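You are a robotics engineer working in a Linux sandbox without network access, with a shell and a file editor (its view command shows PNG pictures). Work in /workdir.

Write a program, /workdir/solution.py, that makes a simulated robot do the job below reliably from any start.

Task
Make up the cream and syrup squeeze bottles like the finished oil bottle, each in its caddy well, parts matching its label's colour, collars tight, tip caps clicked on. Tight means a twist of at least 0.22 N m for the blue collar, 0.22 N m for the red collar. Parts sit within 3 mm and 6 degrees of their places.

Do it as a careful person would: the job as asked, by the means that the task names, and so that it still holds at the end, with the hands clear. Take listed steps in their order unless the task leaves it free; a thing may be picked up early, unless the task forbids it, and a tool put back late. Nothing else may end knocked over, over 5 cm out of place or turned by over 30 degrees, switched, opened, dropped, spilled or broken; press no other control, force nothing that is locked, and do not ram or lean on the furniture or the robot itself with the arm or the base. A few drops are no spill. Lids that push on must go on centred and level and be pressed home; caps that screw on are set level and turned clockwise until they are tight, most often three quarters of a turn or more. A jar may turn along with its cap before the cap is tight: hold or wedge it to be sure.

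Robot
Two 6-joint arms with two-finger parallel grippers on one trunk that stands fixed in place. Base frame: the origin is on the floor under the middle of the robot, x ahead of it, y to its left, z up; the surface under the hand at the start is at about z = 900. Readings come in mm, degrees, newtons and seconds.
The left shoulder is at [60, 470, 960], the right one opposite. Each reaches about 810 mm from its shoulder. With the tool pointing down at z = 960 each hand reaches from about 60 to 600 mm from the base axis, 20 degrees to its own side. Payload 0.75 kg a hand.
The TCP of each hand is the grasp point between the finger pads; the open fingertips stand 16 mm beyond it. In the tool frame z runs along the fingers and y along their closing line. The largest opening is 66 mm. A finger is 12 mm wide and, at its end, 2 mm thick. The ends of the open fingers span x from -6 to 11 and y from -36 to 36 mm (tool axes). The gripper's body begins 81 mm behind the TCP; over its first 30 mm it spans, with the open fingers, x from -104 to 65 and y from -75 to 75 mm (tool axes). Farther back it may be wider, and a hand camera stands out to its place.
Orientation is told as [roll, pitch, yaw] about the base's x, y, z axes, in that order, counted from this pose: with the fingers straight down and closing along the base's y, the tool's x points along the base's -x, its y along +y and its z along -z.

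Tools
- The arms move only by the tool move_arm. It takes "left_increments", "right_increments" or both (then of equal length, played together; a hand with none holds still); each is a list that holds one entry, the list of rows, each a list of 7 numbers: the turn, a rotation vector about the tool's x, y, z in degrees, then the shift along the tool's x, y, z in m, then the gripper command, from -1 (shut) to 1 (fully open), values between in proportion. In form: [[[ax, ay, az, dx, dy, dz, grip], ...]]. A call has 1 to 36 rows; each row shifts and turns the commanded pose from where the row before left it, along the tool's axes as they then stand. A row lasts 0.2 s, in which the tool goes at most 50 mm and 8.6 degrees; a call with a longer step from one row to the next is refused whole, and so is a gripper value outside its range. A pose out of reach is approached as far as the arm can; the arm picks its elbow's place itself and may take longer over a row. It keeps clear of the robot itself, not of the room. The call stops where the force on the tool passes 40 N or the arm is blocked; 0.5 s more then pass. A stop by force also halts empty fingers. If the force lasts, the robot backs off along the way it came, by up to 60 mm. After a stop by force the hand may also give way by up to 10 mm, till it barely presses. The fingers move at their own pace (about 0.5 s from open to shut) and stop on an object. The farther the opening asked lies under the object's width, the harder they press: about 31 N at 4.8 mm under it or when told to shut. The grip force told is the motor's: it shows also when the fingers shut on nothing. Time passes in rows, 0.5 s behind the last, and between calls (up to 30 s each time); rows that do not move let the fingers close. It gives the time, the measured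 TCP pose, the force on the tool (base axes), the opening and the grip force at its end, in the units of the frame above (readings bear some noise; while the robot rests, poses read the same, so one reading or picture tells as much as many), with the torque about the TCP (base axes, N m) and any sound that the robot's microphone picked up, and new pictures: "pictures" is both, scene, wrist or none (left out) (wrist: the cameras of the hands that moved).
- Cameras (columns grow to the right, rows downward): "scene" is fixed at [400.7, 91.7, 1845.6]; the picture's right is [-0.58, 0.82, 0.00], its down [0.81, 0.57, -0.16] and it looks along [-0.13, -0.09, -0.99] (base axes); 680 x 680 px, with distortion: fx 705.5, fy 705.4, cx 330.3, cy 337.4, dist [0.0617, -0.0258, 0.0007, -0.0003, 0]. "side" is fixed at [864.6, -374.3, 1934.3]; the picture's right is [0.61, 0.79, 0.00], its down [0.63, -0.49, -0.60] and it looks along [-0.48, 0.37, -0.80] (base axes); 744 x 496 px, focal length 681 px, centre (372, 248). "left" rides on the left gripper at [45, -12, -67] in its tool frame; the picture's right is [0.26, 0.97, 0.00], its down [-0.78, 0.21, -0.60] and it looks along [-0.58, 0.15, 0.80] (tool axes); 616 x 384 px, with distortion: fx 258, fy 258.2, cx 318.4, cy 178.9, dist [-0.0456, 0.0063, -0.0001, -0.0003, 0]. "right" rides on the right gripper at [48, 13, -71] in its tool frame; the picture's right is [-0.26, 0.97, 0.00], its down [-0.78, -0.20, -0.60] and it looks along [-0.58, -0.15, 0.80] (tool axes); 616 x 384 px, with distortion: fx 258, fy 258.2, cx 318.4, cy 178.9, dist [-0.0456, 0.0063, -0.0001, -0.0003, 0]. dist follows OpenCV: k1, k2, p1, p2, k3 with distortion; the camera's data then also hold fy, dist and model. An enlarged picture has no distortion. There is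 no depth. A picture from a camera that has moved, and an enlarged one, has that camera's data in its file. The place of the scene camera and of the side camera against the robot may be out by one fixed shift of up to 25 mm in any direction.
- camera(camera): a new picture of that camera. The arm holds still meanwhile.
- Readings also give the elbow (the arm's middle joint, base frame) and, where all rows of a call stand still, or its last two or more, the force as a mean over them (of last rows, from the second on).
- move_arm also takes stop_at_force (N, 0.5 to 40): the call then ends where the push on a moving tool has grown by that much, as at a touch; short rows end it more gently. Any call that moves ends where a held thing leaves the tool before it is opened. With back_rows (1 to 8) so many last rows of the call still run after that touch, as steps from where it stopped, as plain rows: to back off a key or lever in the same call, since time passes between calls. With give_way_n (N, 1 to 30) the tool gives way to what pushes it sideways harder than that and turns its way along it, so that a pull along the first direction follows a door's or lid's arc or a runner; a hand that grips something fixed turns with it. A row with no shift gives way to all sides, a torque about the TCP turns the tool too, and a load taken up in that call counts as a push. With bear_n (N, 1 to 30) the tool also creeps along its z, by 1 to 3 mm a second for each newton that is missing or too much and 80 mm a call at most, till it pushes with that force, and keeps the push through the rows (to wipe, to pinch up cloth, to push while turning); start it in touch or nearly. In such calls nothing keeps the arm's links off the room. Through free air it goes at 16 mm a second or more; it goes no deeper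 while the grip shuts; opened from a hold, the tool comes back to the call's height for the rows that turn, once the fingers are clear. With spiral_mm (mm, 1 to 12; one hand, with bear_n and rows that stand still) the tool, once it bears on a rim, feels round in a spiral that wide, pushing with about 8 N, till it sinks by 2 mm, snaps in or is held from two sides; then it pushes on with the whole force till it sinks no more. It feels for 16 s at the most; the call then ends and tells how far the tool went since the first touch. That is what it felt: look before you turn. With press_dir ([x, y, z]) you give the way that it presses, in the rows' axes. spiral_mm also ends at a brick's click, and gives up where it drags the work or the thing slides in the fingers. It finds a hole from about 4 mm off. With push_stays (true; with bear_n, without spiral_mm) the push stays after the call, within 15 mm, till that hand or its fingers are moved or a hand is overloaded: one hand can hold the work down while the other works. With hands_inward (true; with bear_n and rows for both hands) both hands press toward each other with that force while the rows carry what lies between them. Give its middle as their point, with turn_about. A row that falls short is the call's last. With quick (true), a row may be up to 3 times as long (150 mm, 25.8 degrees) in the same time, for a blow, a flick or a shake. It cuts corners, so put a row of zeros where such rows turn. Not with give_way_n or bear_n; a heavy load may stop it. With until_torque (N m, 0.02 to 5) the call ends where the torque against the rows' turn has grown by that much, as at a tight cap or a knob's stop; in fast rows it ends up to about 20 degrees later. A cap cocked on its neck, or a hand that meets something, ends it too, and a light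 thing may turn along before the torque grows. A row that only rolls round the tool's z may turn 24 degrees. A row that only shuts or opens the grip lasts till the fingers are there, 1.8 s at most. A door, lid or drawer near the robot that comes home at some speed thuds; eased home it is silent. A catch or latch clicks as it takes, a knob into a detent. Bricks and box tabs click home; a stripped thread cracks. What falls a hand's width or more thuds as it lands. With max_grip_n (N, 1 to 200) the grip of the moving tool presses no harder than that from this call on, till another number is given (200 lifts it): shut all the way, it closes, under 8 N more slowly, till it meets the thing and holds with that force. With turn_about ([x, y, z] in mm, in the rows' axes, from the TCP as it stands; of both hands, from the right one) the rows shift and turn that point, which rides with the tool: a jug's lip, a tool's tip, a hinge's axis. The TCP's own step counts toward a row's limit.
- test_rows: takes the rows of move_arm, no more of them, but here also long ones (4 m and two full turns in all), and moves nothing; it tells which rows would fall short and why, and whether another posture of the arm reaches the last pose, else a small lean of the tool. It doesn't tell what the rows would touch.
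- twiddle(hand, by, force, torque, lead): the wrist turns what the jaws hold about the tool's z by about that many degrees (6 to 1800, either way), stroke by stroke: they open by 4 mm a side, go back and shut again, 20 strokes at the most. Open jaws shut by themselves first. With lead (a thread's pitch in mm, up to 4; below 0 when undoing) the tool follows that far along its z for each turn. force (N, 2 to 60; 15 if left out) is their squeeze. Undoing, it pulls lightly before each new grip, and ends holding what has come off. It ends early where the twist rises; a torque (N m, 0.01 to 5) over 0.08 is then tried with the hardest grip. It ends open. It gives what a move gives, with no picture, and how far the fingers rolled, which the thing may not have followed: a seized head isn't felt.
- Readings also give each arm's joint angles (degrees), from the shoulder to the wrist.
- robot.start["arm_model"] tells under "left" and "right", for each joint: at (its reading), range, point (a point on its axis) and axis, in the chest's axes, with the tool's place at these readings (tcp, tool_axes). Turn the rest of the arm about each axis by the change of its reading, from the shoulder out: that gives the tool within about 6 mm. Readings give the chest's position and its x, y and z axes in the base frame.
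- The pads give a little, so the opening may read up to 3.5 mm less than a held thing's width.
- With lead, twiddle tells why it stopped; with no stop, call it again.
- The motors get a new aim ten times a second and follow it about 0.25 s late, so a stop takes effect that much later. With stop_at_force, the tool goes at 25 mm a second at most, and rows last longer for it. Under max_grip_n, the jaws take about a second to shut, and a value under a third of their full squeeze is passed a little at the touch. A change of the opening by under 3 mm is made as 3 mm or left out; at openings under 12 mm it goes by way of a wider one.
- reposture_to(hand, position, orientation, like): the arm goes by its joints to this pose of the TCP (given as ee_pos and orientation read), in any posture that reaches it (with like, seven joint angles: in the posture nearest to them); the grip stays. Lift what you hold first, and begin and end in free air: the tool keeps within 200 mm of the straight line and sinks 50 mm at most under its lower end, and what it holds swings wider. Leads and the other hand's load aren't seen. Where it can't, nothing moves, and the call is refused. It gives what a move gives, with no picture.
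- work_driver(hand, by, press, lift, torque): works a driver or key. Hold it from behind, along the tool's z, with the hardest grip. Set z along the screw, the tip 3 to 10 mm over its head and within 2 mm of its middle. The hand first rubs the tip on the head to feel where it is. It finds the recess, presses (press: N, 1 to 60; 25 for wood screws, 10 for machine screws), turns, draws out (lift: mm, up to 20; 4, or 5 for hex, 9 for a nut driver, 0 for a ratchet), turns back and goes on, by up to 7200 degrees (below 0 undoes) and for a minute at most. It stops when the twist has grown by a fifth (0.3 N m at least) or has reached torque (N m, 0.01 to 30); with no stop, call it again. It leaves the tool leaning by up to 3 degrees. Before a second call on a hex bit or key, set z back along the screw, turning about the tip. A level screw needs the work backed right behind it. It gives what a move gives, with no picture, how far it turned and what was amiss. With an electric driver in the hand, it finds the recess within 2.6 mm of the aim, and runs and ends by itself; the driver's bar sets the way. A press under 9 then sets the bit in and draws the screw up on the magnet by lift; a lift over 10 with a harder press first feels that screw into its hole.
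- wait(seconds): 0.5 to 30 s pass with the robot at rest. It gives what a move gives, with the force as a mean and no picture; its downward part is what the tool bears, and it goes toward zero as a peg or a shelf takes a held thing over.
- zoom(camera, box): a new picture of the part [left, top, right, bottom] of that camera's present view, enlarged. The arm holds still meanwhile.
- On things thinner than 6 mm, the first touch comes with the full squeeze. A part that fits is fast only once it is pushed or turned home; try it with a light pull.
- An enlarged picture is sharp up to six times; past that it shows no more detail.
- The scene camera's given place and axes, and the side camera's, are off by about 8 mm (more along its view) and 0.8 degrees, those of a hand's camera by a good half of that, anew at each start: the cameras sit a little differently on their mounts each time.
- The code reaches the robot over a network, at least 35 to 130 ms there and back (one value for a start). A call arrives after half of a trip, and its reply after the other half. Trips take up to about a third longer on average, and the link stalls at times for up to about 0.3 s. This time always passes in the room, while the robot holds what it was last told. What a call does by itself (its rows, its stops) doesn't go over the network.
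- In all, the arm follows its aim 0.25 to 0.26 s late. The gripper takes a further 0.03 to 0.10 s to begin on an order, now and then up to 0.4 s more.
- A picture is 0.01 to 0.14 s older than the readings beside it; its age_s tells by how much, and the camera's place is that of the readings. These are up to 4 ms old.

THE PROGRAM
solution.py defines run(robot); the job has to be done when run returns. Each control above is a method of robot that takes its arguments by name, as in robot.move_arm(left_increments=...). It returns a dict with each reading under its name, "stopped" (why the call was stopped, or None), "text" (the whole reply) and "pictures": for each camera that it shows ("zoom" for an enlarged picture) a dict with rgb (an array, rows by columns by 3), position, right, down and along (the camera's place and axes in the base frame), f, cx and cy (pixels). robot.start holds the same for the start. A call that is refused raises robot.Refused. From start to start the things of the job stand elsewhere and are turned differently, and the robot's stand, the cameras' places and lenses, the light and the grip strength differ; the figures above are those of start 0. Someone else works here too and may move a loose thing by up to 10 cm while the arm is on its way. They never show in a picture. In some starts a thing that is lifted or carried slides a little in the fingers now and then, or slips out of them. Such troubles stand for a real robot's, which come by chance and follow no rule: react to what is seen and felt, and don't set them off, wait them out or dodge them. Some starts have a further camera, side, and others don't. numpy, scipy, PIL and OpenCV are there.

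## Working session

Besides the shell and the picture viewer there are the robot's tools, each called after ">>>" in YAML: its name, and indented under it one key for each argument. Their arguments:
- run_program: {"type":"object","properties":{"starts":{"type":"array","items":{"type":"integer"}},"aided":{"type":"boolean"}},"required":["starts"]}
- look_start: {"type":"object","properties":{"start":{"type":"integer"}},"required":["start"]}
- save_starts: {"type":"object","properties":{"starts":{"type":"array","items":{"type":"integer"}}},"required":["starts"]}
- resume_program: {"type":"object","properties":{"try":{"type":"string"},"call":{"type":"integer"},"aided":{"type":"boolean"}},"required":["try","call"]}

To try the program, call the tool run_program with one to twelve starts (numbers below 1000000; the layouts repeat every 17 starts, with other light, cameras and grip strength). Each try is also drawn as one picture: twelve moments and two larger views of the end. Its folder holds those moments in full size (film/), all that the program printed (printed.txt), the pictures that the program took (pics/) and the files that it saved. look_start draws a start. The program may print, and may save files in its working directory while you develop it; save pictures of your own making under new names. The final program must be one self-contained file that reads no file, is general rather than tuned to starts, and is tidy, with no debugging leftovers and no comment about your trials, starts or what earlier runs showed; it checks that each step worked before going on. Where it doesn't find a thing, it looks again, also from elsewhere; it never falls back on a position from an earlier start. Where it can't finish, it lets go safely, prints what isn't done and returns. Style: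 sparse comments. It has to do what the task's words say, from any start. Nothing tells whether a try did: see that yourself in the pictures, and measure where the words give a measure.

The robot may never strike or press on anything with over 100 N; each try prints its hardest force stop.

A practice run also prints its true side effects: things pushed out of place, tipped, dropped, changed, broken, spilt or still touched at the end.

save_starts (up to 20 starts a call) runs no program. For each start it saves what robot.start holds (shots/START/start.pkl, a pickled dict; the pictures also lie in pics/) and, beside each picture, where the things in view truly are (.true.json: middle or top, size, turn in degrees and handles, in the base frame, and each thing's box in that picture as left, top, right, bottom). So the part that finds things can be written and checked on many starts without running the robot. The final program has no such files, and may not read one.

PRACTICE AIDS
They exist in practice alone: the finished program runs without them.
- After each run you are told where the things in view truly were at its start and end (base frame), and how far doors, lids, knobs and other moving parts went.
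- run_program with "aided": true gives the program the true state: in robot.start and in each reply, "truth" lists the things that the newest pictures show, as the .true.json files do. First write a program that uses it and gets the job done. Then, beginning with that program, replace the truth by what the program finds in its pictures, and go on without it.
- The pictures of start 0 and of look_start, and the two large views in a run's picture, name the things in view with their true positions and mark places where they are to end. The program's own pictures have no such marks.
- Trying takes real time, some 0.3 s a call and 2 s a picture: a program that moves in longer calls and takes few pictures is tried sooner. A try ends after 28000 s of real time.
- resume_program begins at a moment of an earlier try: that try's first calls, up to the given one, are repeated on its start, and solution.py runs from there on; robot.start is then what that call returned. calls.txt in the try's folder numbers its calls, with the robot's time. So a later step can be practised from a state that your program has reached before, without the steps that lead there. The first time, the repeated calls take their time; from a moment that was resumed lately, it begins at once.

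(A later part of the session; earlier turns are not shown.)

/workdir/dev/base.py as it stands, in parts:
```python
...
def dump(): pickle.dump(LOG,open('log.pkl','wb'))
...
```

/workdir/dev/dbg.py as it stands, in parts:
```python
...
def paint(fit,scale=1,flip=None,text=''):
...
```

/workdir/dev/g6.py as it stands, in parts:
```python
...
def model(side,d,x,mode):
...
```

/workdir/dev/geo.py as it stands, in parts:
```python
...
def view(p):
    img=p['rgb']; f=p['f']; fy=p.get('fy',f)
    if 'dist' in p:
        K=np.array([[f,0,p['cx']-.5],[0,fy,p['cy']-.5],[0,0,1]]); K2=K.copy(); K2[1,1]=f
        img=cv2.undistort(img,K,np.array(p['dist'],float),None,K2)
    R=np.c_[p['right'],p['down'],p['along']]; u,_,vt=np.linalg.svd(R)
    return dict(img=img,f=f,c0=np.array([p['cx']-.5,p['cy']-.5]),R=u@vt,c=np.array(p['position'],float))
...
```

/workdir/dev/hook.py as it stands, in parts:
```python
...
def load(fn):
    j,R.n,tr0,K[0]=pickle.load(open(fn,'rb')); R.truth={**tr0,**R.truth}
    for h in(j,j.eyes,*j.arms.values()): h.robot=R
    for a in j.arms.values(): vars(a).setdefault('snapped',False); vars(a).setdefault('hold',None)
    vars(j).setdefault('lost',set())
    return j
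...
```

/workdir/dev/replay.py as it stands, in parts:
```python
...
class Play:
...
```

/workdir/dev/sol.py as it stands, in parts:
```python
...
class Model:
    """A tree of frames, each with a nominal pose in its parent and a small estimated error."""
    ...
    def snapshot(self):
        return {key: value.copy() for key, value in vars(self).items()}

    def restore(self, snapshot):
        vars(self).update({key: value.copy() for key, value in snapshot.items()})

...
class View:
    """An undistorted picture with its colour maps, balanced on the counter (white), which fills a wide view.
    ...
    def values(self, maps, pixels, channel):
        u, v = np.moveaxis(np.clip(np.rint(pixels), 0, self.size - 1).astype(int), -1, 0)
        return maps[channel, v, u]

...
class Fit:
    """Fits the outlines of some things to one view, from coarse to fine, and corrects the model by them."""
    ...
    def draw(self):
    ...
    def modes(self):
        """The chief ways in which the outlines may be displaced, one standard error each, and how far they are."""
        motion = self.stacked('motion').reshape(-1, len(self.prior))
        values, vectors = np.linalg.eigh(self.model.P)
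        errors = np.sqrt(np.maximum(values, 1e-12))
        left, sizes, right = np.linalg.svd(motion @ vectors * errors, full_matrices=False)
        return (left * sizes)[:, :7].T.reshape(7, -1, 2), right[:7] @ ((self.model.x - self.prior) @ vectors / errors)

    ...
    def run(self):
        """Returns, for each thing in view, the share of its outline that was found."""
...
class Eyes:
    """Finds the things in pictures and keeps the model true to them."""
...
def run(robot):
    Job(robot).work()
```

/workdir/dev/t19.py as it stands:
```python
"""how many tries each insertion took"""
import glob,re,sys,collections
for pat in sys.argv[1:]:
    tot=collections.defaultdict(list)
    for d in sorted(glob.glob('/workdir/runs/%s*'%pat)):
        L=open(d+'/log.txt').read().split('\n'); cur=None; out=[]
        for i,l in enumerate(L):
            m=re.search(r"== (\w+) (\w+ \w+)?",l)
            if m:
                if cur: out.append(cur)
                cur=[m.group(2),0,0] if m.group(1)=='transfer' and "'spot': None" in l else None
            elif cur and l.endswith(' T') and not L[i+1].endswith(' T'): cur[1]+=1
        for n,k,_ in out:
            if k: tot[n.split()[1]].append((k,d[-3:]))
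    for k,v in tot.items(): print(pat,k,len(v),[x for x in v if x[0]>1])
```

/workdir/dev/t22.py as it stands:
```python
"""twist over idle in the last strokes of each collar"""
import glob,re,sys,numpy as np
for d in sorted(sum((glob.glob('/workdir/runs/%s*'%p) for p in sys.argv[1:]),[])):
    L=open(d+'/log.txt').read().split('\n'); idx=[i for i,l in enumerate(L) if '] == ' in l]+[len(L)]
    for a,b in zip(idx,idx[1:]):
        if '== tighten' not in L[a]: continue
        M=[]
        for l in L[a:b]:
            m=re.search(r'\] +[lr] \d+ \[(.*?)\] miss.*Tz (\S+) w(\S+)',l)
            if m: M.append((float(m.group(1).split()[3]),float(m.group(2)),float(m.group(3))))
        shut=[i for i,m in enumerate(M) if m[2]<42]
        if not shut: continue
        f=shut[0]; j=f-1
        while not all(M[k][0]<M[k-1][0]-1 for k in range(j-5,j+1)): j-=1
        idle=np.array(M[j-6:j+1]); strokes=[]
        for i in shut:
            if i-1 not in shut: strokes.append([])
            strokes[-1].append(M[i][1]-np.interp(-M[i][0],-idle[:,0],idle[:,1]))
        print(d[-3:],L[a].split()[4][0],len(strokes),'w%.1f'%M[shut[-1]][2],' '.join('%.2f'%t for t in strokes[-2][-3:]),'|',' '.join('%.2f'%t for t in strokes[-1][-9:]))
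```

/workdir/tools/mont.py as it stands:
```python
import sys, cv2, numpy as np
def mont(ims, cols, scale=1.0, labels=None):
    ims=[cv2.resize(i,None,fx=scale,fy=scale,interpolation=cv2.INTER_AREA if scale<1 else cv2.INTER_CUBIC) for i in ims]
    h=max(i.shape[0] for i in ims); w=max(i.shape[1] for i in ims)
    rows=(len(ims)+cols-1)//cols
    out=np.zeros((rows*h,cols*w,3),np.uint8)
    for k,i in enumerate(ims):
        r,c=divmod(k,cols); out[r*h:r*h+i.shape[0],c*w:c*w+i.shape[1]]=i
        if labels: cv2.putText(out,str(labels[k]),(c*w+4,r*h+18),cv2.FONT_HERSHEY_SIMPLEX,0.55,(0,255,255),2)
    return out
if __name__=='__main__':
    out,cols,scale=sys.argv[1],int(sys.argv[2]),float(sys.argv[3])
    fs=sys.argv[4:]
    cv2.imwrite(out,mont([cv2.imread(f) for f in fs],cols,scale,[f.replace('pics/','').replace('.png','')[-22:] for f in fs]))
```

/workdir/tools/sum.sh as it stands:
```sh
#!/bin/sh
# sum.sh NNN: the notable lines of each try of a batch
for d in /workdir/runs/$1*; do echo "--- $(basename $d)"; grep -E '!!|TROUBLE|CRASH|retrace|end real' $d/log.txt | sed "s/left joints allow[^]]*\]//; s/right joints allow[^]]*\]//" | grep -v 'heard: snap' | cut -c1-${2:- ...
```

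>>> run_program:
  starts: [336,337,338,339,340,341,342,343,344,345,346,347]
  aided: true

```text
start 336: the program ran to its end; ended at 866 s after 519 calls; force stops 0; side effects: none; picture: runs/027_start336/film.png
truly, at the start (base frame, mm): stone caddy middle [370.0, 168.0, 918.0], turned -9.0 degrees; cream squeeze bottle middle [413.0, 315.0, 962.0], turned 48.0 degrees; blue nozzle middle [462.0, 8.0, 925.0], turned -83.0 degrees; syrup squeeze bottle middle [306.0, -184.0, 962.0], turned 5.0 degrees; red nozzle middle [404.0, -149.0, 925.0], turned -20.0 degrees; blue collar middle [359.0, -4.0, 908.0], turned 85.0 degrees; blue tip cap middle [526.0, 229.0, 909.0], turned -45.0 degrees; red collar middle [362.0, 67.0, 908.0], turned -106.0 degrees; red tip cap middle [316.0, -115.0, 909.0], turned -20.0 degrees; finished oil bottle middle [465.0, 392.0, 985.0], turned -96.0 degrees; top baking cabinet drawer middle [477.0, -120.0, 779.0], slid to 0.0 (shut 0.0, open 475.0); mug middle [660.0, 190.0, 947.0], turned 110.0 degrees; tongs middle [686.0, 79.0, 915.0], turned 0.0 degrees
truly, at the end (base frame, mm): stone caddy middle [370.0, 168.0, 918.0], turned -10.0 degrees; cream squeeze bottle middle [323.0, 177.0, 970.0], turned -10.0 degrees; blue nozzle middle [323.0, 177.0, 1048.0], turned -52.0 degrees; syrup squeeze bottle middle [417.0, 160.0, 970.0], turned 80.0 degrees; red nozzle middle [417.0, 160.0, 1048.0], turned 15.0 degrees; blue collar middle [323.0, 177.0, 1029.0], turned 83.0 degrees; blue tip cap middle [323.0, 177.0, 1069.0], turned -56.0 degrees; red collar middle [417.0, 160.0, 1029.0], turned -165.0 degrees; red tip cap middle [417.0, 160.0, 1069.0], turned 5.0 degrees; finished oil bottle middle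 [465.0, 392.0, 985.0], turned -96.0 degrees; steel vanilla cup middle [615.0, 532.0, 953.0], turned -90.0 degrees
truly, parts that move: top baking cabinet drawer slides from 0 (shut) to 475 (open) mm: 0 at the start, 0 to 0 on the way, 0 at the end; toaster oven temperature dial turns from 0 (shut) to 270 (open) degrees: 0 at the start, 0 to 0 on the way, 0 at the end; toaster oven timer dial turns from 0 (shut) to 270 (open) degrees: 0 at the start, 0 to 0 on the way, 0 at the end; toaster oven door turns from 0 (shut) to 88 (open) degrees: -0 at the start, -0 to -0 on the way, -0 at the end; dial turns from 0 (shut) to 355 (open) degrees: 0 at the start, 0 to 0 on the way, 0 at the end
Both bottles are made up.
[519 866s] end real 1144s cpu 157s pics 124

start 337: the program ran to its end; ended at 788 s after 507 calls; force stops 0; side effects: none; picture: runs/027_start337/film.png
truly, at the start (base frame, mm): stone caddy middle [401.0, -188.0, 918.0], turned -82.0 degrees; cream squeeze bottle middle [356.0, -22.0, 962.0], turned 107.0 degrees; blue nozzle middle [295.0, -90.0, 925.0], turned 63.0 degrees; syrup squeeze bottle middle [336.0, -465.0, 962.0], turned 80.0 degrees; red nozzle middle [420.0, 2.0, 925.0], turned 160.0 degrees; blue collar middle [394.0, 97.0, 908.0], turned -13.0 degrees; blue tip cap middle [292.0, 66.0, 909.0], turned 94.0 degrees; red collar middle [281.0, -198.0, 908.0], turned 67.0 degrees; red tip cap middle [358.0, -364.0, 909.0], turned 11.0 degrees; cinnamon stick middle [603.0, 387.0, 942.0], turned -148.0 degrees; steel vanilla cup middle [615.0, 232.0, 953.0], turned -90.0 degrees; tongs middle [686.0, -221.0, 915.0], turned 0.0 degrees; finished oil bottle middle [465.0, 92.0, 985.0], turned -96.0 degrees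; toaster oven door middle [797.0, -461.0, 1043.0], turned to -0.0 degrees (shut 0.0, open 88.0); butcher block board middle [774.0, 483.0, 919.0], turned -90.0 degrees; mug middle [660.0, -110.0, 947.0], turned 110.0 degrees
truly, at the end (base frame, mm): stone caddy middle [401.0, -188.0, 918.0], turned -82.0 degrees; cream squeeze bottle middle [394.0, -141.0, 970.0], turned 98.0 degrees; blue nozzle middle [394.0, -141.0, 1048.0], turned 49.0 degrees; syrup squeeze bottle middle [408.0, -235.0, 970.0], turned 99.0 degrees; red nozzle middle [408.0, -235.0, 1048.0], turned 126.0 degrees; blue collar middle [394.0, -141.0, 1029.0], turned -40.0 degrees; blue tip cap middle [394.0, -141.0, 1069.0], turned 72.0 degrees; red collar middle [408.0, -235.0, 1029.0], turned 63.0 degrees; red tip cap middle [408.0, -235.0, 1069.0], turned 24.0 degrees; cinnamon stick middle [603.0, 387.0, 942.0], turned -148.0 degrees
truly, parts that move: toaster oven door turns from 0 (shut) to 88 (open) degrees: -0 at the start, -0 to -0 on the way, -0 at the end; top baking cabinet drawer slides from 0 (shut) to 475 (open) mm: 0 at the start, 0 to 0 on the way, 0 at the end; dial turns from 0 (shut) to 355 (open) degrees: 0 at the start, 0 to 0 on the way, 0 at the end; right crockery cupboard door turns from 0 (shut) to 108 (open) degrees: 0 at the start, 0 to 0 on the way, 0 at the end
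Both bottles are made up.
[507 788s] end real 1159s cpu 133s pics 125

start 338: the program ran to its end; ended at 913 s after 531 calls; force stops 0; side effects: none; picture: runs/027_start338/film.png
truly, at the start (base frame, mm): stone caddy middle [430.0, -5.0, 918.0], turned -97.0 degrees; cream squeeze bottle middle [325.0, -80.0, 962.0], turned 125.0 degrees; blue nozzle middle [530.0, 201.0, 925.0], turned -120.0 degrees; syrup squeeze bottle middle [496.0, -219.0, 962.0], turned -178.0 degrees; red nozzle middle [303.0, -167.0, 925.0], turned 38.0 degrees; blue collar middle [404.0, 199.0, 908.0], turned -37.0 degrees; blue tip cap middle [283.0, 143.0, 909.0], turned -82.0 degrees; red collar middle [326.0, -242.0, 908.0], turned -16.0 degrees; red tip cap middle [513.0, 66.0, 909.0], turned -35.0 degrees; finished oil bottle middle [465.0, 292.0, 985.0], turned -96.0 degrees; top baking cabinet drawer middle [477.0, -220.0, 779.0], slid to 0.0 (shut 0.0, open 475.0); mug middle [660.0, 90.0, 947.0], turned 110.0 degrees
truly, at the end (base frame, mm): stone caddy middle [430.0, -5.0, 918.0], turned -97.0 degrees; cream squeeze bottle middle [436.0, 43.0, 970.0], turned 84.0 degrees; blue nozzle middle [436.0, 43.0, 1048.0], turned 176.0 degrees; syrup squeeze bottle middle [425.0, -52.0, 970.0], turned 173.0 degrees; red nozzle middle [425.0, -52.0, 1048.0], turned 26.0 degrees; blue collar middle [436.0, 43.0, 1029.0], turned -83.0 degrees; blue tip cap middle [436.0, 43.0, 1070.0], turned -98.0 degrees; red collar middle [425.0, -52.0, 1029.0], turned 5.0 degrees; red tip cap middle [425.0, -52.0, 1069.0], turned -93.0 degrees; finished oil bottle middle [465.0, 292.0, 985.0], turned -96.0 degrees; steel vanilla cup middle [615.0, 432.0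, 953.0], turned -90.0 degrees
truly, parts that move: top baking cabinet drawer slides from 0 (shut) to 475 (open) mm: 0 at the start, 0 to 0 on the way, 0 at the end; toaster oven temperature dial turns from 0 (shut) to 270 (open) degrees: 0 at the start, 0 to 0 on the way, 0 at the end; toaster oven door turns from 0 (shut) to 88 (open) degrees: -0 at the start, -0 to -0 on the way, -0 at the end; toaster oven timer dial turns from 0 (shut) to 270 (open) degrees: 0 at the start, 0 to 0 on the way, 0 at the end; second baking cabinet drawer slides from 0 (shut) to 475 (open) mm: 0 at the start, 0 to 0 on the way, 0 at the end; dial turns from 0 (shut) to 355 (open) degrees: 0 at the start, 0 to 0 on the way, 0 at the end; right crockery cupboard door turns from 0 (shut) to 108 (open) degrees: 0 at the start, 0 to 0 on the way, 0 at the end
Both bottles are made up.
[531 913s] end real 1159s cpu 156s pics 129

start 339: the program ran to its end; ended at 847 s after 530 calls; force stops 0; side effects: none; picture: runs/027_start339/film.png
truly, at the start (base frame, mm): stone caddy middle [449.0, 52.0, 918.0], turned -72.0 degrees; cream squeeze bottle middle [305.0, -17.0, 962.0], turned 110.0 degrees; blue nozzle middle [342.0, 77.0, 925.0], turned -91.0 degrees; syrup squeeze bottle middle [340.0, -190.0, 962.0], turned -92.0 degrees; red nozzle middle [386.0, -90.0, 925.0], turned -8.0 degrees; blue collar middle [321.0, 322.0, 908.0], turned 109.0 degrees; blue tip cap middle [295.0, 45.0, 909.0], turned 6.0 degrees; red collar middle [352.0, 209.0, 908.0], turned -101.0 degrees; red tip cap middle [481.0, -146.0, 909.0], turned 50.0 degrees; finished oil bottle middle [465.0, 292.0, 985.0], turned -96.0 degrees; mug middle [660.0, 90.0, 947.0], turned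 110.0 degrees; top baking cabinet drawer middle [477.0, -220.0, 779.0], slid to 0.0 (shut 0.0, open 475.0)
truly, at the end (base frame, mm): stone caddy middle [449.0, 52.0, 918.0], turned -72.0 degrees; cream squeeze bottle middle [434.0, 98.0, 970.0], turned 108.0 degrees; blue nozzle middle [434.0, 99.0, 1048.0], turned -87.0 degrees; syrup squeeze bottle middle [464.0, 7.0, 970.0], turned -161.0 degrees; red nozzle middle [464.0, 7.0, 1048.0], turned -4.0 degrees; blue collar middle [434.0, 98.0, 1029.0], turned 59.0 degrees; blue tip cap middle [434.0, 99.0, 1069.0], turned 22.0 degrees; red collar middle [464.0, 7.0, 1029.0], turned -141.0 degrees; red tip cap middle [464.0, 7.0, 1069.0], turned 87.0 degrees; finished oil bottle middle [465.0, 292.0, 985.0], turned -96.0 degrees
truly, parts that move: top baking cabinet drawer slides from 0 (shut) to 475 (open) mm: 0 at the start, 0 to 0 on the way, 0 at the end; toaster oven temperature dial turns from 0 (shut) to 270 (open) degrees: 0 at the start, 0 to 0 on the way, 0 at the end; toaster oven door turns from 0 (shut) to 88 (open) degrees: -0 at the start, -0 to -0 on the way, -0 at the end; toaster oven timer dial turns from 0 (shut) to 270 (open) degrees: 0 at the start, 0 to 0 on the way, 0 at the end; second baking cabinet drawer slides from 0 (shut) to 475 (open) mm: 0 at the start, 0 to 0 on the way, 0 at the end; dial turns from 0 (shut) to 355 (open) degrees: 0 at the start, 0 to 0 on the way, 0 at the end; right crockery cupboard door turns from 0 (shut) to 108 (open) degrees: 0 at the start, 0 to 0 on the way, 0 at the end; third baking cabinet drawer slides from 0 (shut) to 475 (open) mm: 0 at the start, 0 to 0 on the way, 0 at the end
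Both bottles are made up.
[530 847s] end real 1117s cpu 134s pics 124

start 340: the program ran to its end; ended at 823 s after 512 calls; force stops 0; side effects: none; picture: runs/027_start340/film.png
truly, at the start (base frame, mm): stone caddy middle [427.0, 89.0, 918.0], turned -88.0 degrees; cream squeeze bottle middle [511.0, 235.0, 962.0], turned -95.0 degrees; blue nozzle middle [326.0, 41.0, 925.0], turned -17.0 degrees; syrup squeeze bottle middle [525.0, 105.0, 962.0], turned 109.0 degrees; red nozzle middle [312.0, -114.0, 925.0], turned 118.0 degrees; blue collar middle [383.0, 305.0, 908.0], turned -10.0 degrees; blue tip cap middle [427.0, -110.0, 909.0], turned 159.0 degrees; red collar middle [330.0, -53.0, 908.0], turned -76.0 degrees; red tip cap middle [319.0, 187.0, 909.0], turned -82.0 degrees; finished oil bottle middle [465.0, 342.0, 985.0], turned -96.0 degrees; top baking cabinet drawer middle [477.0, -170.0, 779.0], slid to 0.0 (shut 0.0, open 475.0); mug middle [660.0, 140.0, 947.0], turned 110.0 degrees
truly, at the end (base frame, mm): stone caddy middle [427.0, 89.0, 918.0], turned -88.0 degrees; cream squeeze bottle middle [425.0, 137.0, 970.0], turned -177.0 degrees; blue nozzle middle [425.0, 137.0, 1048.0], turned -18.0 degrees; syrup squeeze bottle middle [429.0, 41.0, 970.0], turned 93.0 degrees; red nozzle middle [429.0, 41.0, 1048.0], turned 115.0 degrees; blue collar middle [425.0, 137.0, 1029.0], turned -70.0 degrees; blue tip cap middle [425.0, 137.0, 1069.0], turned 151.0 degrees; red collar middle [429.0, 41.0, 1029.0], turned -74.0 degrees; red tip cap middle [429.0, 41.0, 1069.0], turned -83.0 degrees; finished oil bottle middle [465.0, 342.0, 985.0], turned -96.0 degrees; steel vanilla cup middle [615.0, 482.0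, 953.0], turned -90.0 degrees
truly, parts that move: top baking cabinet drawer slides from 0 (shut) to 475 (open) mm: 0 at the start, 0 to 0 on the way, 0 at the end; toaster oven temperature dial turns from 0 (shut) to 270 (open) degrees: 0 at the start, 0 to 0 on the way, 0 at the end; toaster oven timer dial turns from 0 (shut) to 270 (open) degrees: 0 at the start, 0 to 0 on the way, 0 at the end; toaster oven door turns from 0 (shut) to 88 (open) degrees: -0 at the start, -0 to -0 on the way, -0 at the end; dial turns from 0 (shut) to 355 (open) degrees: 0 at the start, 0 to 0 on the way, 0 at the end; second baking cabinet drawer slides from 0 (shut) to 475 (open) mm: 0 at the start, 0 to 0 on the way, 0 at the end
Trouble: the way to the blue collar has changed.
Both bottles are made up.
[512 823s] end real 1094s cpu 139s pics 126

start 341: the program ran to its end; ended at 831 s after 522 calls; force stops 0; side effects: none; picture: runs/027_start341/film.png
truly, at the start (base frame, mm): stone caddy middle [486.0, 63.0, 918.0], turned -88.0 degrees; cream squeeze bottle middle [334.0, 375.0, 962.0], turned -115.0 degrees; blue nozzle middle [392.0, 139.0, 925.0], turned -38.0 degrees; syrup squeeze bottle middle [421.0, -116.0, 962.0], turned -10.0 degrees; red nozzle middle [510.0, -150.0, 925.0], turned -40.0 degrees; blue collar middle [345.0, 23.0, 908.0], turned 171.0 degrees; blue tip cap middle [378.0, 95.0, 909.0], turned 178.0 degrees; red collar middle [297.0, -67.0, 908.0], turned -130.0 degrees; red tip cap middle [421.0, -184.0, 909.0], turned 105.0 degrees; finished oil bottle middle [465.0, 342.0, 985.0], turned -96.0 degrees; top baking cabinet drawer middle [477.0, -170.0, 779.0], slid to 0.0 (shut 0.0, open 475.0); mug middle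 [660.0, 140.0, 947.0], turned 110.0 degrees
truly, at the end (base frame, mm): stone caddy middle [486.0, 63.0, 918.0], turned -88.0 degrees; cream squeeze bottle middle [484.0, 111.0, 970.0], turned -177.0 degrees; blue nozzle middle [485.0, 111.0, 1048.0], turned -32.0 degrees; syrup squeeze bottle middle [488.0, 15.0, 970.0], turned 3.0 degrees; red nozzle middle [488.0, 15.0, 1048.0], turned -3.0 degrees; blue collar middle [484.0, 111.0, 1029.0], turned 177.0 degrees; blue tip cap middle [485.0, 111.0, 1069.0], turned -160.0 degrees; red collar middle [488.0, 15.0, 1029.0], turned -96.0 degrees; red tip cap middle [488.0, 15.0, 1069.0], turned 141.0 degrees; finished oil bottle middle [465.0, 342.0, 985.0], turned -96.0 degrees; steel vanilla cup middle [615.0, 482.0, 953.0], turned -90.0 degrees
truly, parts that move: top baking cabinet drawer slides from 0 (shut) to 475 (open) mm: 0 at the start, 0 to 0 on the way, 0 at the end; toaster oven temperature dial turns from 0 (shut) to 270 (open) degrees: 0 at the start, 0 to 0 on the way, 0 at the end; toaster oven timer dial turns from 0 (shut) to 270 (open) degrees: 0 at the start, 0 to 0 on the way, 0 at the end; toaster oven door turns from 0 (shut) to 88 (open) degrees: -0 at the start, -0 to -0 on the way, -0 at the end; dial turns from 0 (shut) to 355 (open) degrees: 0 at the start, 0 to 0 on the way, 0 at the end; second baking cabinet drawer slides from 0 (shut) to 475 (open) mm: 0 at the start, 0 to 0 on the way, 0 at the end
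Both bottles are made up.
[522 831s] end real 1081s cpu 134s pics 122

start 342: the program ran to its end; ended at 819 s after 519 calls; force stops 0; side effects: none; picture: runs/027_start342/film.png
truly, at the start (base frame, mm): stone caddy middle [444.0, 110.0, 918.0], turned 86.0 degrees; cream squeeze bottle middle [380.0, 271.0, 962.0], turned 156.0 degrees; blue nozzle middle [337.0, 80.0, 925.0], turned 102.0 degrees; syrup squeeze bottle middle [421.0, -68.0, 962.0], turned 78.0 degrees; red nozzle middle [394.0, -204.0, 925.0], turned -160.0 degrees; blue collar middle [375.0, 362.0, 908.0], turned -46.0 degrees; blue tip cap middle [367.0, -3.0, 909.0], turned -158.0 degrees; red collar middle [289.0, 285.0, 908.0], turned 0.0 degrees; red tip cap middle [510.0, -65.0, 909.0], turned -163.0 degrees; finished oil bottle middle [465.0, 392.0, 985.0], turned -96.0 degrees; mug middle [660.0, 190.0, 947.0], turned 110.0 degrees; top baking cabinet drawer middle [477.0, -120.0, 779.0], slid to 0.0 (shut 0.0, open 475.0); tongs middle [686.0, 80.0, 915.0], turned 0.0 degrees
truly, at the end (base frame, mm): stone caddy middle [444.0, 110.0, 918.0], turned 86.0 degrees; cream squeeze bottle middle [441.0, 61.0, 970.0], turned 176.0 degrees; blue nozzle middle [441.0, 61.0, 1048.0], turned 109.0 degrees; syrup squeeze bottle middle [447.0, 158.0, 970.0], turned 177.0 degrees; red nozzle middle [447.0, 158.0, 1048.0], turned -109.0 degrees; blue collar middle [441.0, 61.0, 1029.0], turned -98.0 degrees; blue tip cap middle [441.0, 61.0, 1069.0], turned 178.0 degrees; red collar middle [447.0, 158.0, 1029.0], turned -10.0 degrees; red tip cap middle [447.0, 158.0, 1069.0], turned -166.0 degrees; finished oil bottle middle [465.0, 392.0, 985.0], turned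 -96.0 degrees; steel vanilla cup middle [615.0, 532.0, 953.0], turned -90.0 degrees
truly, parts that move: top baking cabinet drawer slides from 0 (shut) to 475 (open) mm: 0 at the start, 0 to 0 on the way, 0 at the end; dial turns from 0 (shut) to 355 (open) degrees: 0 at the start, 0 to 0 on the way, 0 at the end; toaster oven temperature dial turns from 0 (shut) to 270 (open) degrees: 0 at the start, 0 to 0 on the way, 0 at the end; toaster oven timer dial turns from 0 (shut) to 270 (open) degrees: 0 at the start, 0 to 0 on the way, 0 at the end; toaster oven door turns from 0 (shut) to 88 (open) degrees: -0 at the start, -0 to -0 on the way, -0 at the end; right crockery cupboard door turns from 0 (shut) to 108 (open) degrees: 0 at the start, 0 to 0 on the way, 0 at the end; second baking cabinet drawer slides from 0 (shut) to 475 (open) mm: 0 at the start, 0 to 0 on the way, 0 at the end
Both bottles are made up.
[519 818s] end real 1139s cpu 137s pics 121

start 343: the program ran to its end; ended at 854 s after 540 calls; force stops 0; side effects: none; picture: runs/027_start343/film.png
truly, at the start (base frame, mm): stone caddy middle [508.0, -30.0, 918.0], turned -79.0 degrees; cream squeeze bottle middle [349.0, 113.0, 962.0], turned 77.0 degrees; blue nozzle middle [351.0, 10.0, 925.0], turned -125.0 degrees; syrup squeeze bottle middle [385.0, -163.0, 962.0], turned 38.0 degrees; red nozzle middle [453.0, -235.0, 925.0], turned -83.0 degrees; blue collar middle [379.0, 199.0, 908.0], turned 52.0 degrees; blue tip cap middle [406.0, 50.0, 909.0], turned 78.0 degrees; red collar middle [395.0, -366.0, 908.0], turned -121.0 degrees; red tip cap middle [410.0, -66.0, 909.0], turned 117.0 degrees; finished oil bottle middle [515.0, 192.0, 985.0],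 turned -96.0 degrees
truly, at the end (base frame, mm): stone caddy middle [508.0, -30.0, 918.0], turned -79.0 degrees; cream squeeze bottle middle [498.0, 18.0, 970.0], turned 13.0 degrees; blue nozzle middle [498.0, 17.0, 1048.0], turned -95.0 degrees; syrup squeeze bottle middle [517.0, -77.0, 970.0], turned 12.0 degrees; red nozzle middle [517.0, -77.0, 1048.0], turned -78.0 degrees; blue collar middle [498.0, 18.0, 1029.0], turned 60.0 degrees; blue tip cap middle [498.0, 17.0, 1069.0], turned 107.0 degrees; red collar middle [517.0, -77.0, 1029.0], turned -85.0 degrees; red tip cap middle [517.0, -77.0, 1069.0], turned 136.0 degrees; finished oil bottle middle [515.0, 192.0, 985.0], turned -96.0 degrees
truly, parts that move: top baking cabinet drawer slides from 0 (shut) to 475 (open) mm: 0 at the start, 0 to 0 on the way, 0 at the end; toaster oven door turns from 0 (shut) to 88 (open) degrees: -0 at the start, -0 to -0 on the way, -0 at the end; second baking cabinet drawer slides from 0 (shut) to 475 (open) mm: 0 at the start, 0 to 0 on the way, 0 at the end; dial turns from 0 (shut) to 355 (open) degrees: 0 at the start, 0 to 0 on the way, 0 at the end; right crockery cupboard door turns from 0 (shut) to 108 (open) degrees: 0 at the start, 0 to 0 on the way, 0 at the end
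Trouble: the red cap did not click.
Both bottles are made up.
[540 854s] end real 1120s cpu 144s pics 125

start 344: the program ran to its end; ended at 884 s after 550 calls; force stops 0; side effects: none; picture: runs/027_start344/film.png
truly, at the start (base frame, mm): stone caddy middle [465.0, 70.0, 918.0], turned 104.0 degrees; cream squeeze bottle middle [429.0, 327.0, 962.0], turned 106.0 degrees; blue nozzle middle [371.0, 228.0, 925.0], turned 81.0 degrees; syrup squeeze bottle middle [364.0, -109.0, 962.0], turned 158.0 degrees; red nozzle middle [501.0, -152.0, 925.0], turned 57.0 degrees; blue collar middle [339.0, 21.0, 908.0], turned -105.0 degrees; blue tip cap middle [342.0, 274.0, 909.0], turned -61.0 degrees; red collar middle [492.0, -78.0, 908.0], turned 41.0 degrees; red tip cap middle [434.0, -102.0, 909.0], turned -160.0 degrees; finished oil bottle middle [515.0, 292.0, 985.0], turned -96.0 degrees; top baking cabinet drawer middle [527.0, -220.0, 779.0], slid to 0.0 (shut 0.0, open 475.0)
truly, at the end (base frame, mm): stone caddy middle [465.0, 70.0, 918.0], turned 104.0 degrees; cream squeeze bottle middle [477.0, 23.0, 970.0], turned 15.0 degrees; blue nozzle middle [477.0, 24.0, 1048.0], turned 103.0 degrees; syrup squeeze bottle middle [453.0, 116.0, 970.0], turned 104.0 degrees; red nozzle middle [454.0, 116.0, 1048.0], turned 103.0 degrees; blue collar middle [477.0, 23.0, 1029.0], turned -81.0 degrees; blue tip cap middle [477.0, 24.0, 1069.0], turned -98.0 degrees; red collar middle [453.0, 116.0, 1029.0], turned 19.0 degrees; red tip cap middle [454.0, 116.0, 1069.0], turned -157.0 degrees; finished oil bottle middle [515.0, 292.0, 985.0], turned -96.0 degrees
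truly, parts that move: top baking cabinet drawer slides from 0 (shut) to 475 (open) mm: 0 at the start, 0 to 0 on the way, 0 at the end; toaster oven temperature dial turns from 0 (shut) to 270 (open) degrees: 0 at the start, 0 to 0 on the way, 0 at the end; toaster oven door turns from 0 (shut) to 88 (open) degrees: -0 at the start, -0 to -0 on the way, -0 at the end; dial turns from 0 (shut) to 355 (open) degrees: 0 at the start, 0 to 0 on the way, 0 at the end; second baking cabinet drawer slides from 0 (shut) to 475 (open) mm: 0 at the start, 0 to 0 on the way, 0 at the end; right crockery cupboard door turns from 0 (shut) to 108 (open) degrees: 0 at the start, 0 to 0 on the way, 0 at the end; third baking cabinet drawer slides from 0 (shut) to 475 (open) mm: 0 at the start, 0 to 0 on the way, 0 at the end
Both bottles are made up.
[550 884s] end real 1201s cpu 139s pics 129

start 345: the program ran to its end; ended at 824 s after 516 calls; force stops 0; side effects: none; picture: runs/027_start345/film.png
truly, at the start (base frame, mm): stone caddy middle [531.0, 139.0, 918.0], turned 168.0 degrees; cream squeeze bottle middle [546.0, 297.0, 962.0], turned -105.0 degrees; blue nozzle middle [407.0, 22.0, 925.0], turned -21.0 degrees; syrup squeeze bottle middle [455.0, -108.0, 962.0], turned -72.0 degrees; red nozzle middle [391.0, 296.0, 925.0], turned 176.0 degrees; blue collar middle [485.0, 382.0, 908.0], turned 25.0 degrees; blue tip cap middle [378.0, 81.0, 909.0], turned 166.0 degrees; red collar middle [568.0, -12.0, 908.0], turned 63.0 degrees; red tip cap middle [430.0, 230.0, 909.0], turned 68.0 degrees; finished oil bottle middle [565.0, 392.0, 985.0], turned -96.0 degrees
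truly, at the end (base frame, mm): stone caddy middle [531.0, 139.0, 918.0], turned 168.0 degrees; cream squeeze bottle middle [578.0, 129.0, 970.0], turned -101.0 degrees; blue nozzle middle [578.0, 129.0, 1048.0], turned 1.0 degrees; syrup squeeze bottle middle [485.0, 150.0, 970.0], turned -12.0 degrees; red nozzle middle [485.0, 149.0, 1048.0], turned 180.0 degrees; blue collar middle [578.0, 129.0, 1029.0], turned 17.0 degrees; blue tip cap middle [578.0, 129.0, 1069.0], turned 161.0 degrees; red collar middle [485.0, 150.0, 1029.0], turned 43.0 degrees; red tip cap middle [485.0, 149.0, 1069.0], turned 69.0 degrees; finished oil bottle middle [565.0, 392.0, 985.0], turned -96.0 degrees
truly, parts that move: dial turns from 0 (shut) to 355 (open) degrees: 0 at the start, 0 to 0 on the way, 0 at the end; top baking cabinet drawer slides from 0 (shut) to 475 (open) mm: 0 at the start, 0 to 0 on the way, 0 at the end; toaster oven door turns from 0 (shut) to 88 (open) degrees: -0 at the start, -0 to -0 on the way, -0 at the end; second baking cabinet drawer slides from 0 (shut) to 475 (open) mm: 0 at the start, 0 to 0 on the way, 0 at the end; right crockery cupboard door turns from 0 (shut) to 108 (open) degrees: 0 at the start, 0 to 0 on the way, 0 at the end
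Both bottles are made up.
[516 824s] end real 1051s cpu 130s pics 121

start 346: the program ran to its end; ended at 1123 s after 618 calls; force stops 0; side effects: none; picture: runs/027_start346/film.png
truly, at the start (base frame, mm): stone caddy middle [477.0, 99.0, 918.0], turned 162.0 degrees; cream squeeze bottle middle [388.0, 308.0, 962.0], turned -119.0 degrees; blue nozzle middle [485.0, 232.0, 925.0], turned 64.0 degrees; syrup squeeze bottle middle [467.0, -294.0, 962.0], turned -86.0 degrees; red nozzle middle [481.0, -111.0, 925.0], turned 49.0 degrees; blue collar middle [437.0, -51.0, 908.0], turned -73.0 degrees; blue tip cap middle [336.0, 187.0, 909.0], turned -101.0 degrees; red collar middle [534.0, -40.0, 908.0], turned -82.0 degrees; red tip cap middle [400.0, 207.0, 909.0], turned 57.0 degrees; finished oil bottle middle [515.0, 292.0, 985.0], turned -96.0 degrees; top baking cabinet drawer middle [527.0, -220.0, 779.0], slid to 0.0 (shut 0.0, open 475.0)
truly, at the end (base frame, mm): stone caddy middle [477.0, 99.0, 918.0], turned 162.0 degrees; cream squeeze bottle middle [522.0, 84.0, 970.0], turned -107.0 degrees; blue nozzle middle [522.0, 84.0, 1048.0], turned 20.0 degrees; syrup squeeze bottle middle [431.0, 114.0, 970.0], turned -17.0 degrees; red nozzle middle [432.0, 114.0, 1048.0], turned 26.0 degrees; blue collar middle [522.0, 84.0, 1029.0], turned -69.0 degrees; blue tip cap middle [522.0, 84.0, 1069.0], turned -76.0 degrees; red collar middle [431.0, 114.0, 1029.0], turned -101.0 degrees; red tip cap middle [432.0, 114.0, 1069.0], turned 50.0 degrees; finished oil bottle middle [515.0, 292.0, 985.0], turned -96.0 degrees
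truly, parts that move: top baking cabinet drawer slides from 0 (shut) to 475 (open) mm: 0 at the start, 0 to 0 on the way, 0 at the end; toaster oven temperature dial turns from 0 (shut) to 270 (open) degrees: 0 at the start, 0 to 0 on the way, 0 at the end; toaster oven door turns from 0 (shut) to 88 (open) degrees: -0 at the start, -0 to -0 on the way, -0 at the end; dial turns from 0 (shut) to 355 (open) degrees: 0 at the start, 0 to 0 on the way, 0 at the end; right crockery cupboard door turns from 0 (shut) to 108 (open) degrees: 0 at the start, 0 to 0 on the way, 0 at the end; toaster oven timer dial turns from 0 (shut) to 270 (open) degrees: 0 at the start, 0 to 0 on the way, 0 at the end
Trouble: the red bottle does not show where it should.
Trouble: the red bottle does not show where it should.
Both bottles are made up.
[618 1123s] end real 1450s cpu 258s pics 177

start 347: the program ran to its end; ended at 892 s after 539 calls; force stops 0; side effects: none; picture: runs/027_start347/film.png
truly, at the start (base frame, mm): stone caddy middle [416.0, -7.0, 918.0], turned -2.0 degrees; cream squeeze bottle middle [335.0, 170.0, 962.0], turned 165.0 degrees; blue nozzle middle [315.0, -182.0, 925.0], turned 123.0 degrees; syrup squeeze bottle middle [506.0, -321.0, 962.0], turned 152.0 degrees; red nozzle middle [446.0, -222.0, 925.0], turned -29.0 degrees; blue collar middle [414.0, 121.0, 908.0], turned -22.0 degrees; blue tip cap middle [336.0, 85.0, 909.0], turned -155.0 degrees; red collar middle [383.0, -125.0, 908.0], turned 145.0 degrees; red tip cap middle [413.0, -298.0, 909.0], turned 32.0 degrees; finished oil bottle middle [465.0, 192.0, 985.0], turned -96.0 degrees; mug middle [660.0, -10.0, 947.0], turned 110.0 degrees; top baking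 cabinet drawer middle [477.0, -320.0, 779.0], slid to 0.0 (shut 0.0, open 475.0)
truly, at the end (base frame, mm): stone caddy middle [416.0, -7.0, 918.0], turned -2.0 degrees; cream squeeze bottle middle [369.0, -6.0, 970.0], turned 89.0 degrees; blue nozzle middle [368.0, -6.0, 1048.0], turned 135.0 degrees; syrup squeeze bottle middle [464.0, -9.0, 970.0], turned 179.0 degrees; red nozzle middle [464.0, -9.0, 1048.0], turned -25.0 degrees; blue collar middle [369.0, -6.0, 1029.0], turned -82.0 degrees; blue tip cap middle [368.0, -6.0, 1069.0], turned -132.0 degrees; red collar middle [464.0, -9.0, 1029.0], turned 75.0 degrees; red tip cap middle [464.0, -9.0, 1069.0], turned 78.0 degrees; finished oil bottle middle [465.0, 192.0, 985.0], turned -96.0 degrees; cinnamon stick middle [603.0, 487.0, 942.0], turned -148.0 degrees
truly, parts that move: top baking cabinet drawer slides from 0 (shut) to 475 (open) mm: 0 at the start, 0 to 0 on the way, 0 at the end; toaster oven door turns from 0 (shut) to 88 (open) degrees: -0 at the start, -0 to -0 on the way, -0 at the end; toaster oven temperature dial turns from 0 (shut) to 270 (open) degrees: 0 at the start, 0 to 0 on the way, 0 at the end; dial turns from 0 (shut) to 355 (open) degrees: 0 at the start, 0 to 0 on the way, 0 at the end; second baking cabinet drawer slides from 0 (shut) to 475 (open) mm: 0 at the start, 0 to 0 on the way, 0 at the end
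Both bottles are made up.
[539 892s] end real 1187s cpu 142s pics 123
```

```bash
cd /workdir; tools/sum.sh 027 170; cd dev; python3 t22.py 027 | cut -c1-200; python3 t19.py 027
```

```text
--- 027_start336
[518 858s]   pic122 retrace left red cap True 0.63
[519 866s] end real 1144s cpu 157s pics 124
snaps 2 plans rbo:l49c5 rno:l49c11 rco:l28c5 rca:l35c0 bbo:l35c3 bno:l28c7 bco:l35c0 bca:l35c0 
--- 027_start337
[279 449s]   pic77 retrace right red cap True 0.99
[507 788s] end real 1159s cpu 133s pics 125
snaps 2 plans rbo:r35c0 bbo:r35c1 rno:r28c8 rco:r35c0 rca:r28c0 bno:r28c7 bco:r35c0 bca:r35c0 
--- 027_start338
[531 913s] end real 1159s cpu 156s pics 129
snaps 2 plans rbo:r35c1 rno:r28c8 rco:r35c0 rca:l21c25a rca:r35c0 bbo:l35c1 bno:l28c9 bco:l35c0 bca:l35c0 
--- 027_start339
[530 847s] end real 1117s cpu 134s pics 124
snaps 2 plans rbo:r42c2 bbo:l35c0 rno:l35c10 rco:l42c1 rca:r42c2 bno:l28c8 bco:l35c0 bca:l28c0 
--- 027_start340
[332 547s]   pic94 retrace left blue collar False 0.10
[333 547s] TROUBLE the way to the blue collar has changed
[512 823s] end real 1094s cpu 139s pics 126
snaps 2 plans rbo:l35c1 rno:l28c8 rco:l35c0 rca:l28c0 bbo:l28c2 bno:l28c8 bco:l35c0 bco:l42c4 bca:l42c3 
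--- 027_start341
[522 831s] end real 1081s cpu 134s pics 122
snaps 2 plans rbo:r56c6 rno:r42c11 rco:l42c2 rca:r49c3 bbo:l35c1 bno:l28c7 bco:l35c0 bca:l35c0 
--- 027_start342
[85 188s]   pic40 retrace left red nozzle False 0.57
[87 194s]   pic42 retrace left red nozzle False 0.60
[280 477s]   pic79 retrace left blue bottle True 0.89
[489 778s]   pic119 retrace left blue cap True 0.95
[519 818s] end real 1139s cpu 137s pics 121
snaps 2 plans rbo:l49c6 rno:l56c21 rco:l28c0 rca:l42c2 bbo:l35c2 bno:l28c8 bco:l28c0 bca:l35c1 
--- 027_start343
[271 447s] TROUBLE the red cap did not click
[540 854s] end real 1120s cpu 144s pics 125
snaps 2 plans rbo:r35c0 rno:r35c8 rco:r42c1 rca:r42c1 bbo:l42c2 bno:l42c9 bco:l42c2 bca:l42c2 
--- 027_start344
[550 884s] end real 1201s cpu 139s pics 129
snaps 2 plans bbo:l35c1 bno:l35c9 bco:l42c1 bca:l42c1 rbo:l49c6 rno:r56c19 rco:r35c15a rco:l35c0 rca:l42c3 
--- 027_start345
[516 824s] end real 1051s cpu 130s pics 121
snaps 2 plans bbo:l42c1 bno:l35c9 bco:l42c1 bca:l42c1 rbo:l49c4 rno:l28c9 rco:l42c3 rca:l28c0 
--- 027_start346
[333 582s]   pic86 retrace left red nozzle True 0.74
[333 582s]   pic87 retrace left red bottle False 0.09
[343 582s] TROUBLE the red bottle does not show where it should
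[353 634s]   pic106 retrace left red bottle False 0.00
[361 647s]   pic109 retrace left red bottle False 0.00
[371 647s] TROUBLE the red bottle does not show where it should
[386 716s]   pic132 retrace left red bottle False 0.56
[393 743s]   pic137 retrace left red bottle True 0.82
[618 1123s] end real 1450s cpu 258s pics 177
snaps 2 plans bbo:l35c0 bno:l35c9 bco:l42c0 bca:l42c1 rbo:r49c5 rno:l49c13 rno:l28c9 rco:r35c15a rco:l35c0 rca:l28c0 
--- 027_start347
[539 892s] end real 1187s cpu 142s pics 123
snaps 2 plans rbo:r42c2 bbo:l35c1 rno:r35c9 rco:r42c3 rca:r42c1 bno:r28c7 bco:l35c0 bca:l35c0 
336 r 8 w37.9 -0.00 0.03 0.08 | 0.02 0.04 0.20 0.33 0.39 0.33 0.32 0.47 -0.08
336 b 8 w37.8 0.07 0.07 0.08 | 0.03 -0.01 0.05 0.06 0.05 0.13 0.38 0.46 -0.19
337 r 8 w37.0 0.08 0.02 0.04 | 0.12 0.04 0.08 0.07 0.14 0.17 0.39 0.50 -0.03
337 b 8 w37.0 -0.01 0.05 0.08 | 0.09 0.14 0.38 0.37 0.24 0.22 0.41 -0.16
338 r 8 w38.0 0.07 0.01 0.00 | 0.04 0.02 0.06 0.09 0.09 0.09 0.30 0.46 -0.08
338 b 8 w38.0 0.07 -0.01 0.03 | 0.03 0.01 0.07 0.05 0.08 0.16 0.29 0.49 -0.17
339 r 10 w37.0 0.04 0.05 0.06 | 0.04 0.12 0.27 0.40 0.27 0.43 -0.25
339 b 8 w38.2 0.04 0.01 0.02 | 0.06 0.07 0.09 0.06 0.08 0.14 0.27 0.46 -0.21
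340 r 8 w37.6 0.02 0.04 0.03 | 0.07 0.04 0.07 0.13 0.14 0.29 0.32 0.51 -0.07
340 b 8 w37.6 0.09 0.06 0.12 | 0.01 0.04 0.07 0.02 0.04 0.16 0.31 0.43 -0.14
341 r 10 w37.0 0.09 0.05 0.05 | 0.10 0.09 0.22 0.45 -0.32
341 b 8 w37.4 0.04 0.02 0.09 | 0.05 0.07 0.01 0.06 0.05 0.13 0.32 0.47 -0.05
342 r 8 w37.0 0.04 0.06 0.02 | 0.05 0.03 0.03 0.06 0.12 0.12 0.28 0.41 -0.15
342 b 10 w37.0 0.06 0.06 0.04 | 0.02 0.11 0.25 0.44 -0.10
343 r 8 w38.0 0.04 0.01 0.05 | 0.05 0.15 0.25 0.34 0.25 0.40 0.36 0.30 -0.11
343 b 10 w38.1 -0.01 0.02 0.05 | 0.08 0.17 0.12 0.35 0.41 -0.34
344 b 8 w37.0 0.01 0.07 0.04 | 0.30 0.22 0.30 0.35 0.30 0.20 0.13 0.48 -0.33
344 r 8 w37.2 0.03 -0.06 0.07 | 0.23 0.34 0.38 0.32 0.30 0.21 0.20 0.51 -0.24
345 b 8 w38.0 0.07 -0.01 0.03 | 0.07 0.14 0.28 0.31 0.25 0.24 0.31 0.32 -0.19
345 r 8 w37.0 0.05 0.03 0.01 | 0.07 0.02 0.07 0.16 0.06 0.19 0.29 0.52 -0.09
346 b 8 w37.0 0.07 0.04 0.03 | 0.19 0.26 0.36 0.32 0.33 0.18 0.23 0.34 -0.21
346 r 8 w37.0 0.04 0.03 0.02 | 0.00 0.03 0.08 0.11 0.18 0.18 0.27 0.45 -0.12
347 r 10 w37.1 0.05 0.01 0.01 | 0.07 0.13 0.29 0.36 0.31 0.36 0.48 -0.13
347 b 8 w37.7 0.03 0.06 0.11 | 0.09 0.14 0.26 0.28 0.34 0.38 0.31 0.31 -0.28
027 bottle 24 []
027 nozzle 25 []
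027 collar 24 []
027 cap 24 []
```

```bash
cd /workdir; sed -n '/^\[32[89] /,/^\[334 /p' runs/027_start346/log.txt | cut -c1-200; cat > dev/t24.py <<'E'
from replay import *
d,ck,at,out=sys.argv[1],sys.argv[2],int(sys.argv[3]),sys.argv[4]
P=Play(d); j,n,tr,_=pickle.load(open(d+'/ck_%s.pkl'%ck,'rb'))
for i in range(n):
    k=P.L[i][0]
    if k in('camera','zoom'): next(P.files)
P.n=n
for h in(j,j.eyes,*j.arms.values()): h.robot=P
reg=Eyes.register
class Stop(Exception): pass
def reg2(e,view,names):
    if P.n>=at:
        pickle.dump((e.model.snapshot(),view.camera,view.picture,view.arm,list(names),P.n),open(out,'wb')); raise Stop
    return reg(e,view,names)
Eyes.register=reg2
try: j.fit(sys.argv[5])
except Stop: print('saved',P.n)
E
grep "== transfer red nozzle" runs/027_start346/log.txt runs/025_start312/log.txt | cut -c1-220
```

```text
[328 567s]   pic83 left rcol:1.00/0.6 rnoz:0.82/0.5 S2 
[328 567s]     red nozzle in left tool local [17.97  0.11 24.69] lean 131.3 | at [ 481.92 -115.59  924.06] lean 0.2 | true [480.0, -113.0] z924.0 yaw 49 tilt 0
[330 577s]     l 36 [ 358.5  158.7 1082.1  -31.7   48.5] miss [ 0.79  2.36 -0.52] turn 0.6 F [ 5.1 -4.9  2.2] Tz -0.09 w14.6 +-+--+ 
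[331 577s]   pic84 left ccad:0.94/0.7 goil:0.88/0.4 rcol:0.94/0.6 rnoz:0.78/0.2 rbot:0.92/0.5 S5 
[331 577s]     red nozzle in left tool local [18.07  0.18 24.57] lean 131.3 | at [ 363.37  153.12 1052.69] lean 0.2 | true [361.0, 155.0] z1053.0 yaw 71 tilt 1
[332 582s]     l 12 [ 428.5  114.9 1077.2  -31.7   48.4] miss [ 1.01 -0.45 -0.01] turn 0.3 F [0.1 0.5 3.4] Tz 0.10 w14.6 -++--+ 
[333 582s]   pic85 left ccad:0.92/0.3 rcol:0.95/0.2 bbot:1.00/0.5 bcap:0.81/1.3 S22 FAILED {'red nozzle': 0.69, 'red bottle': 0.25}
[333 582s]   pic86 retrace left red nozzle True 0.74
[333 582s]   pic87 retrace left red bottle False 0.09
[334 582s]   pic88 confirm left red bottle [753.46  77.18 900.  ] False 0.24
runs/027_start346/log.txt:[314 533s] == transfer red nozzle {'cost': 13.6, 'side': 'left', 'grip': 22, 'tilt': 49.0, 'take': -54.1, 'put': -31.7, 'spot': None} (checkpoint 314) real 733s cpu 94s pics 83
runs/027_start346/log.txt:[393 743s] == transfer red nozzle {'cost': 9.7, 'side': 'left', 'grip': 22, 'tilt': 28.0, 'take': -28.9, 'put': -55.9, 'spot': None} (checkpoint 393) real 1099s cpu 205s pics 134
runs/025_start312/log.txt:[305 491s] == transfer red nozzle {'cost': 14.4, 'side': 'left', 'grip': 22, 'tilt': 49.0, 'take': -54.2, 'put': -31.9, 'spot': None} (checkpoint 305) real 839s cpu 103s pics 82
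runs/025_start312/log.txt:[359 623s] == transfer red nozzle {'cost': 8.2, 'side': 'left', 'grip': 22, 'tilt': 28.0, 'take': -43.6, 'put': -44.0, 'spot': None} (checkpoint 359) real 1093s cpu 164s pics 112
```

```bash
cd /workdir/dev; python3 t24.py ../runs/027_start346 314 333 ../view/c346.pkl 'red nozzle' 2>&1 | tail -3; python3 t24.py ../runs/025_start312 305 324 ../view/c312.pkl 'red nozzle' 2>&1 | tail -3
```

```text
saved 333
saved 324
```

```bash
cd /workdir/dev; cat > t25.py <<'E'
from dbg import *
ims=[]
for fn in ('c346','c312'):
    snap,cam,pic,arm,names,n=pickle.load(open('/workdir/view/%s.pkl'%fn,'rb'))
    m=Model(); v=View(cam,pic,arm)
    for k in range(4):
        m.restore(snap); f=Fit(m,v,names)
        if k==0: f.draw(); ims.append(paint(f,2,text='prior')[200:768,350:900]); print(np.sqrt((f.modes()[0]**2).sum(2).mean(1)))
        q=f.run(); print({n:round(float(x),2) for n,x in q.items()},round(f.surprise,1))
        if k<2: ims.append(paint(f,2)[200:768,350:900])
cv2.imwrite('/workdir/view/m.png',np.vstack([np.hstack(ims[:3]),np.hstack(ims[3:])]))
E
python3 t25.py
```

```text
[1.41 1.32 0.56 0.52 0.49 0.32 0.22]
{'caddy': 0.81, 'red collar': 0.85, 'red nozzle': 0.64, 'blue bottle': 0.8, 'red bottle': 0.77, 'blue cap': 0.71} 25.6
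{'caddy': 0.83, 'red collar': 0.85, 'red nozzle': 0.65, 'blue bottle': 0.81, 'red bottle': 0.78, 'blue cap': 0.71} 25.4
{'caddy': 0.91, 'red collar': 0.86, 'red nozzle': 0.67, 'blue bottle': 0.91, 'red bottle': 0.67, 'blue cap': 0.72} 25.1
{'caddy': 0.77, 'red collar': 0.8, 'red nozzle': 0.59, 'blue bottle': 0.8, 'red bottle': 0.57, 'blue cap': 0.66} 27.3
[1.38 1.3  0.55 0.5  0.48 0.29 0.22]
{'caddy': 0.57, 'blue collar': 0.4, 'red collar': 0.55, 'red nozzle': 0.45, 'blue bottle': 0.31, 'red bottle': 0.35, 'blue cap': 0.57} 36.9
{'caddy': 0.57, 'blue collar': 0.4, 'red collar': 0.54, 'red nozzle': 0.45, 'blue bottle': 0.3, 'red bottle': 0.35, 'blue cap': 0.57} 37.0
{'caddy': 0.58, 'blue collar': 0.41, 'red collar': 0.55, 'red nozzle': 0.46, 'blue bottle': 0.31, 'red bottle': 0.36, 'blue cap': 0.58} 36.7
{'caddy': 0.61, 'blue collar': 0.46, 'red collar': 0.59, 'red nozzle': 0.48, 'blue bottle': 0.34, 'red bottle': 0.38, 'blue cap': 0.61} 35.8
```

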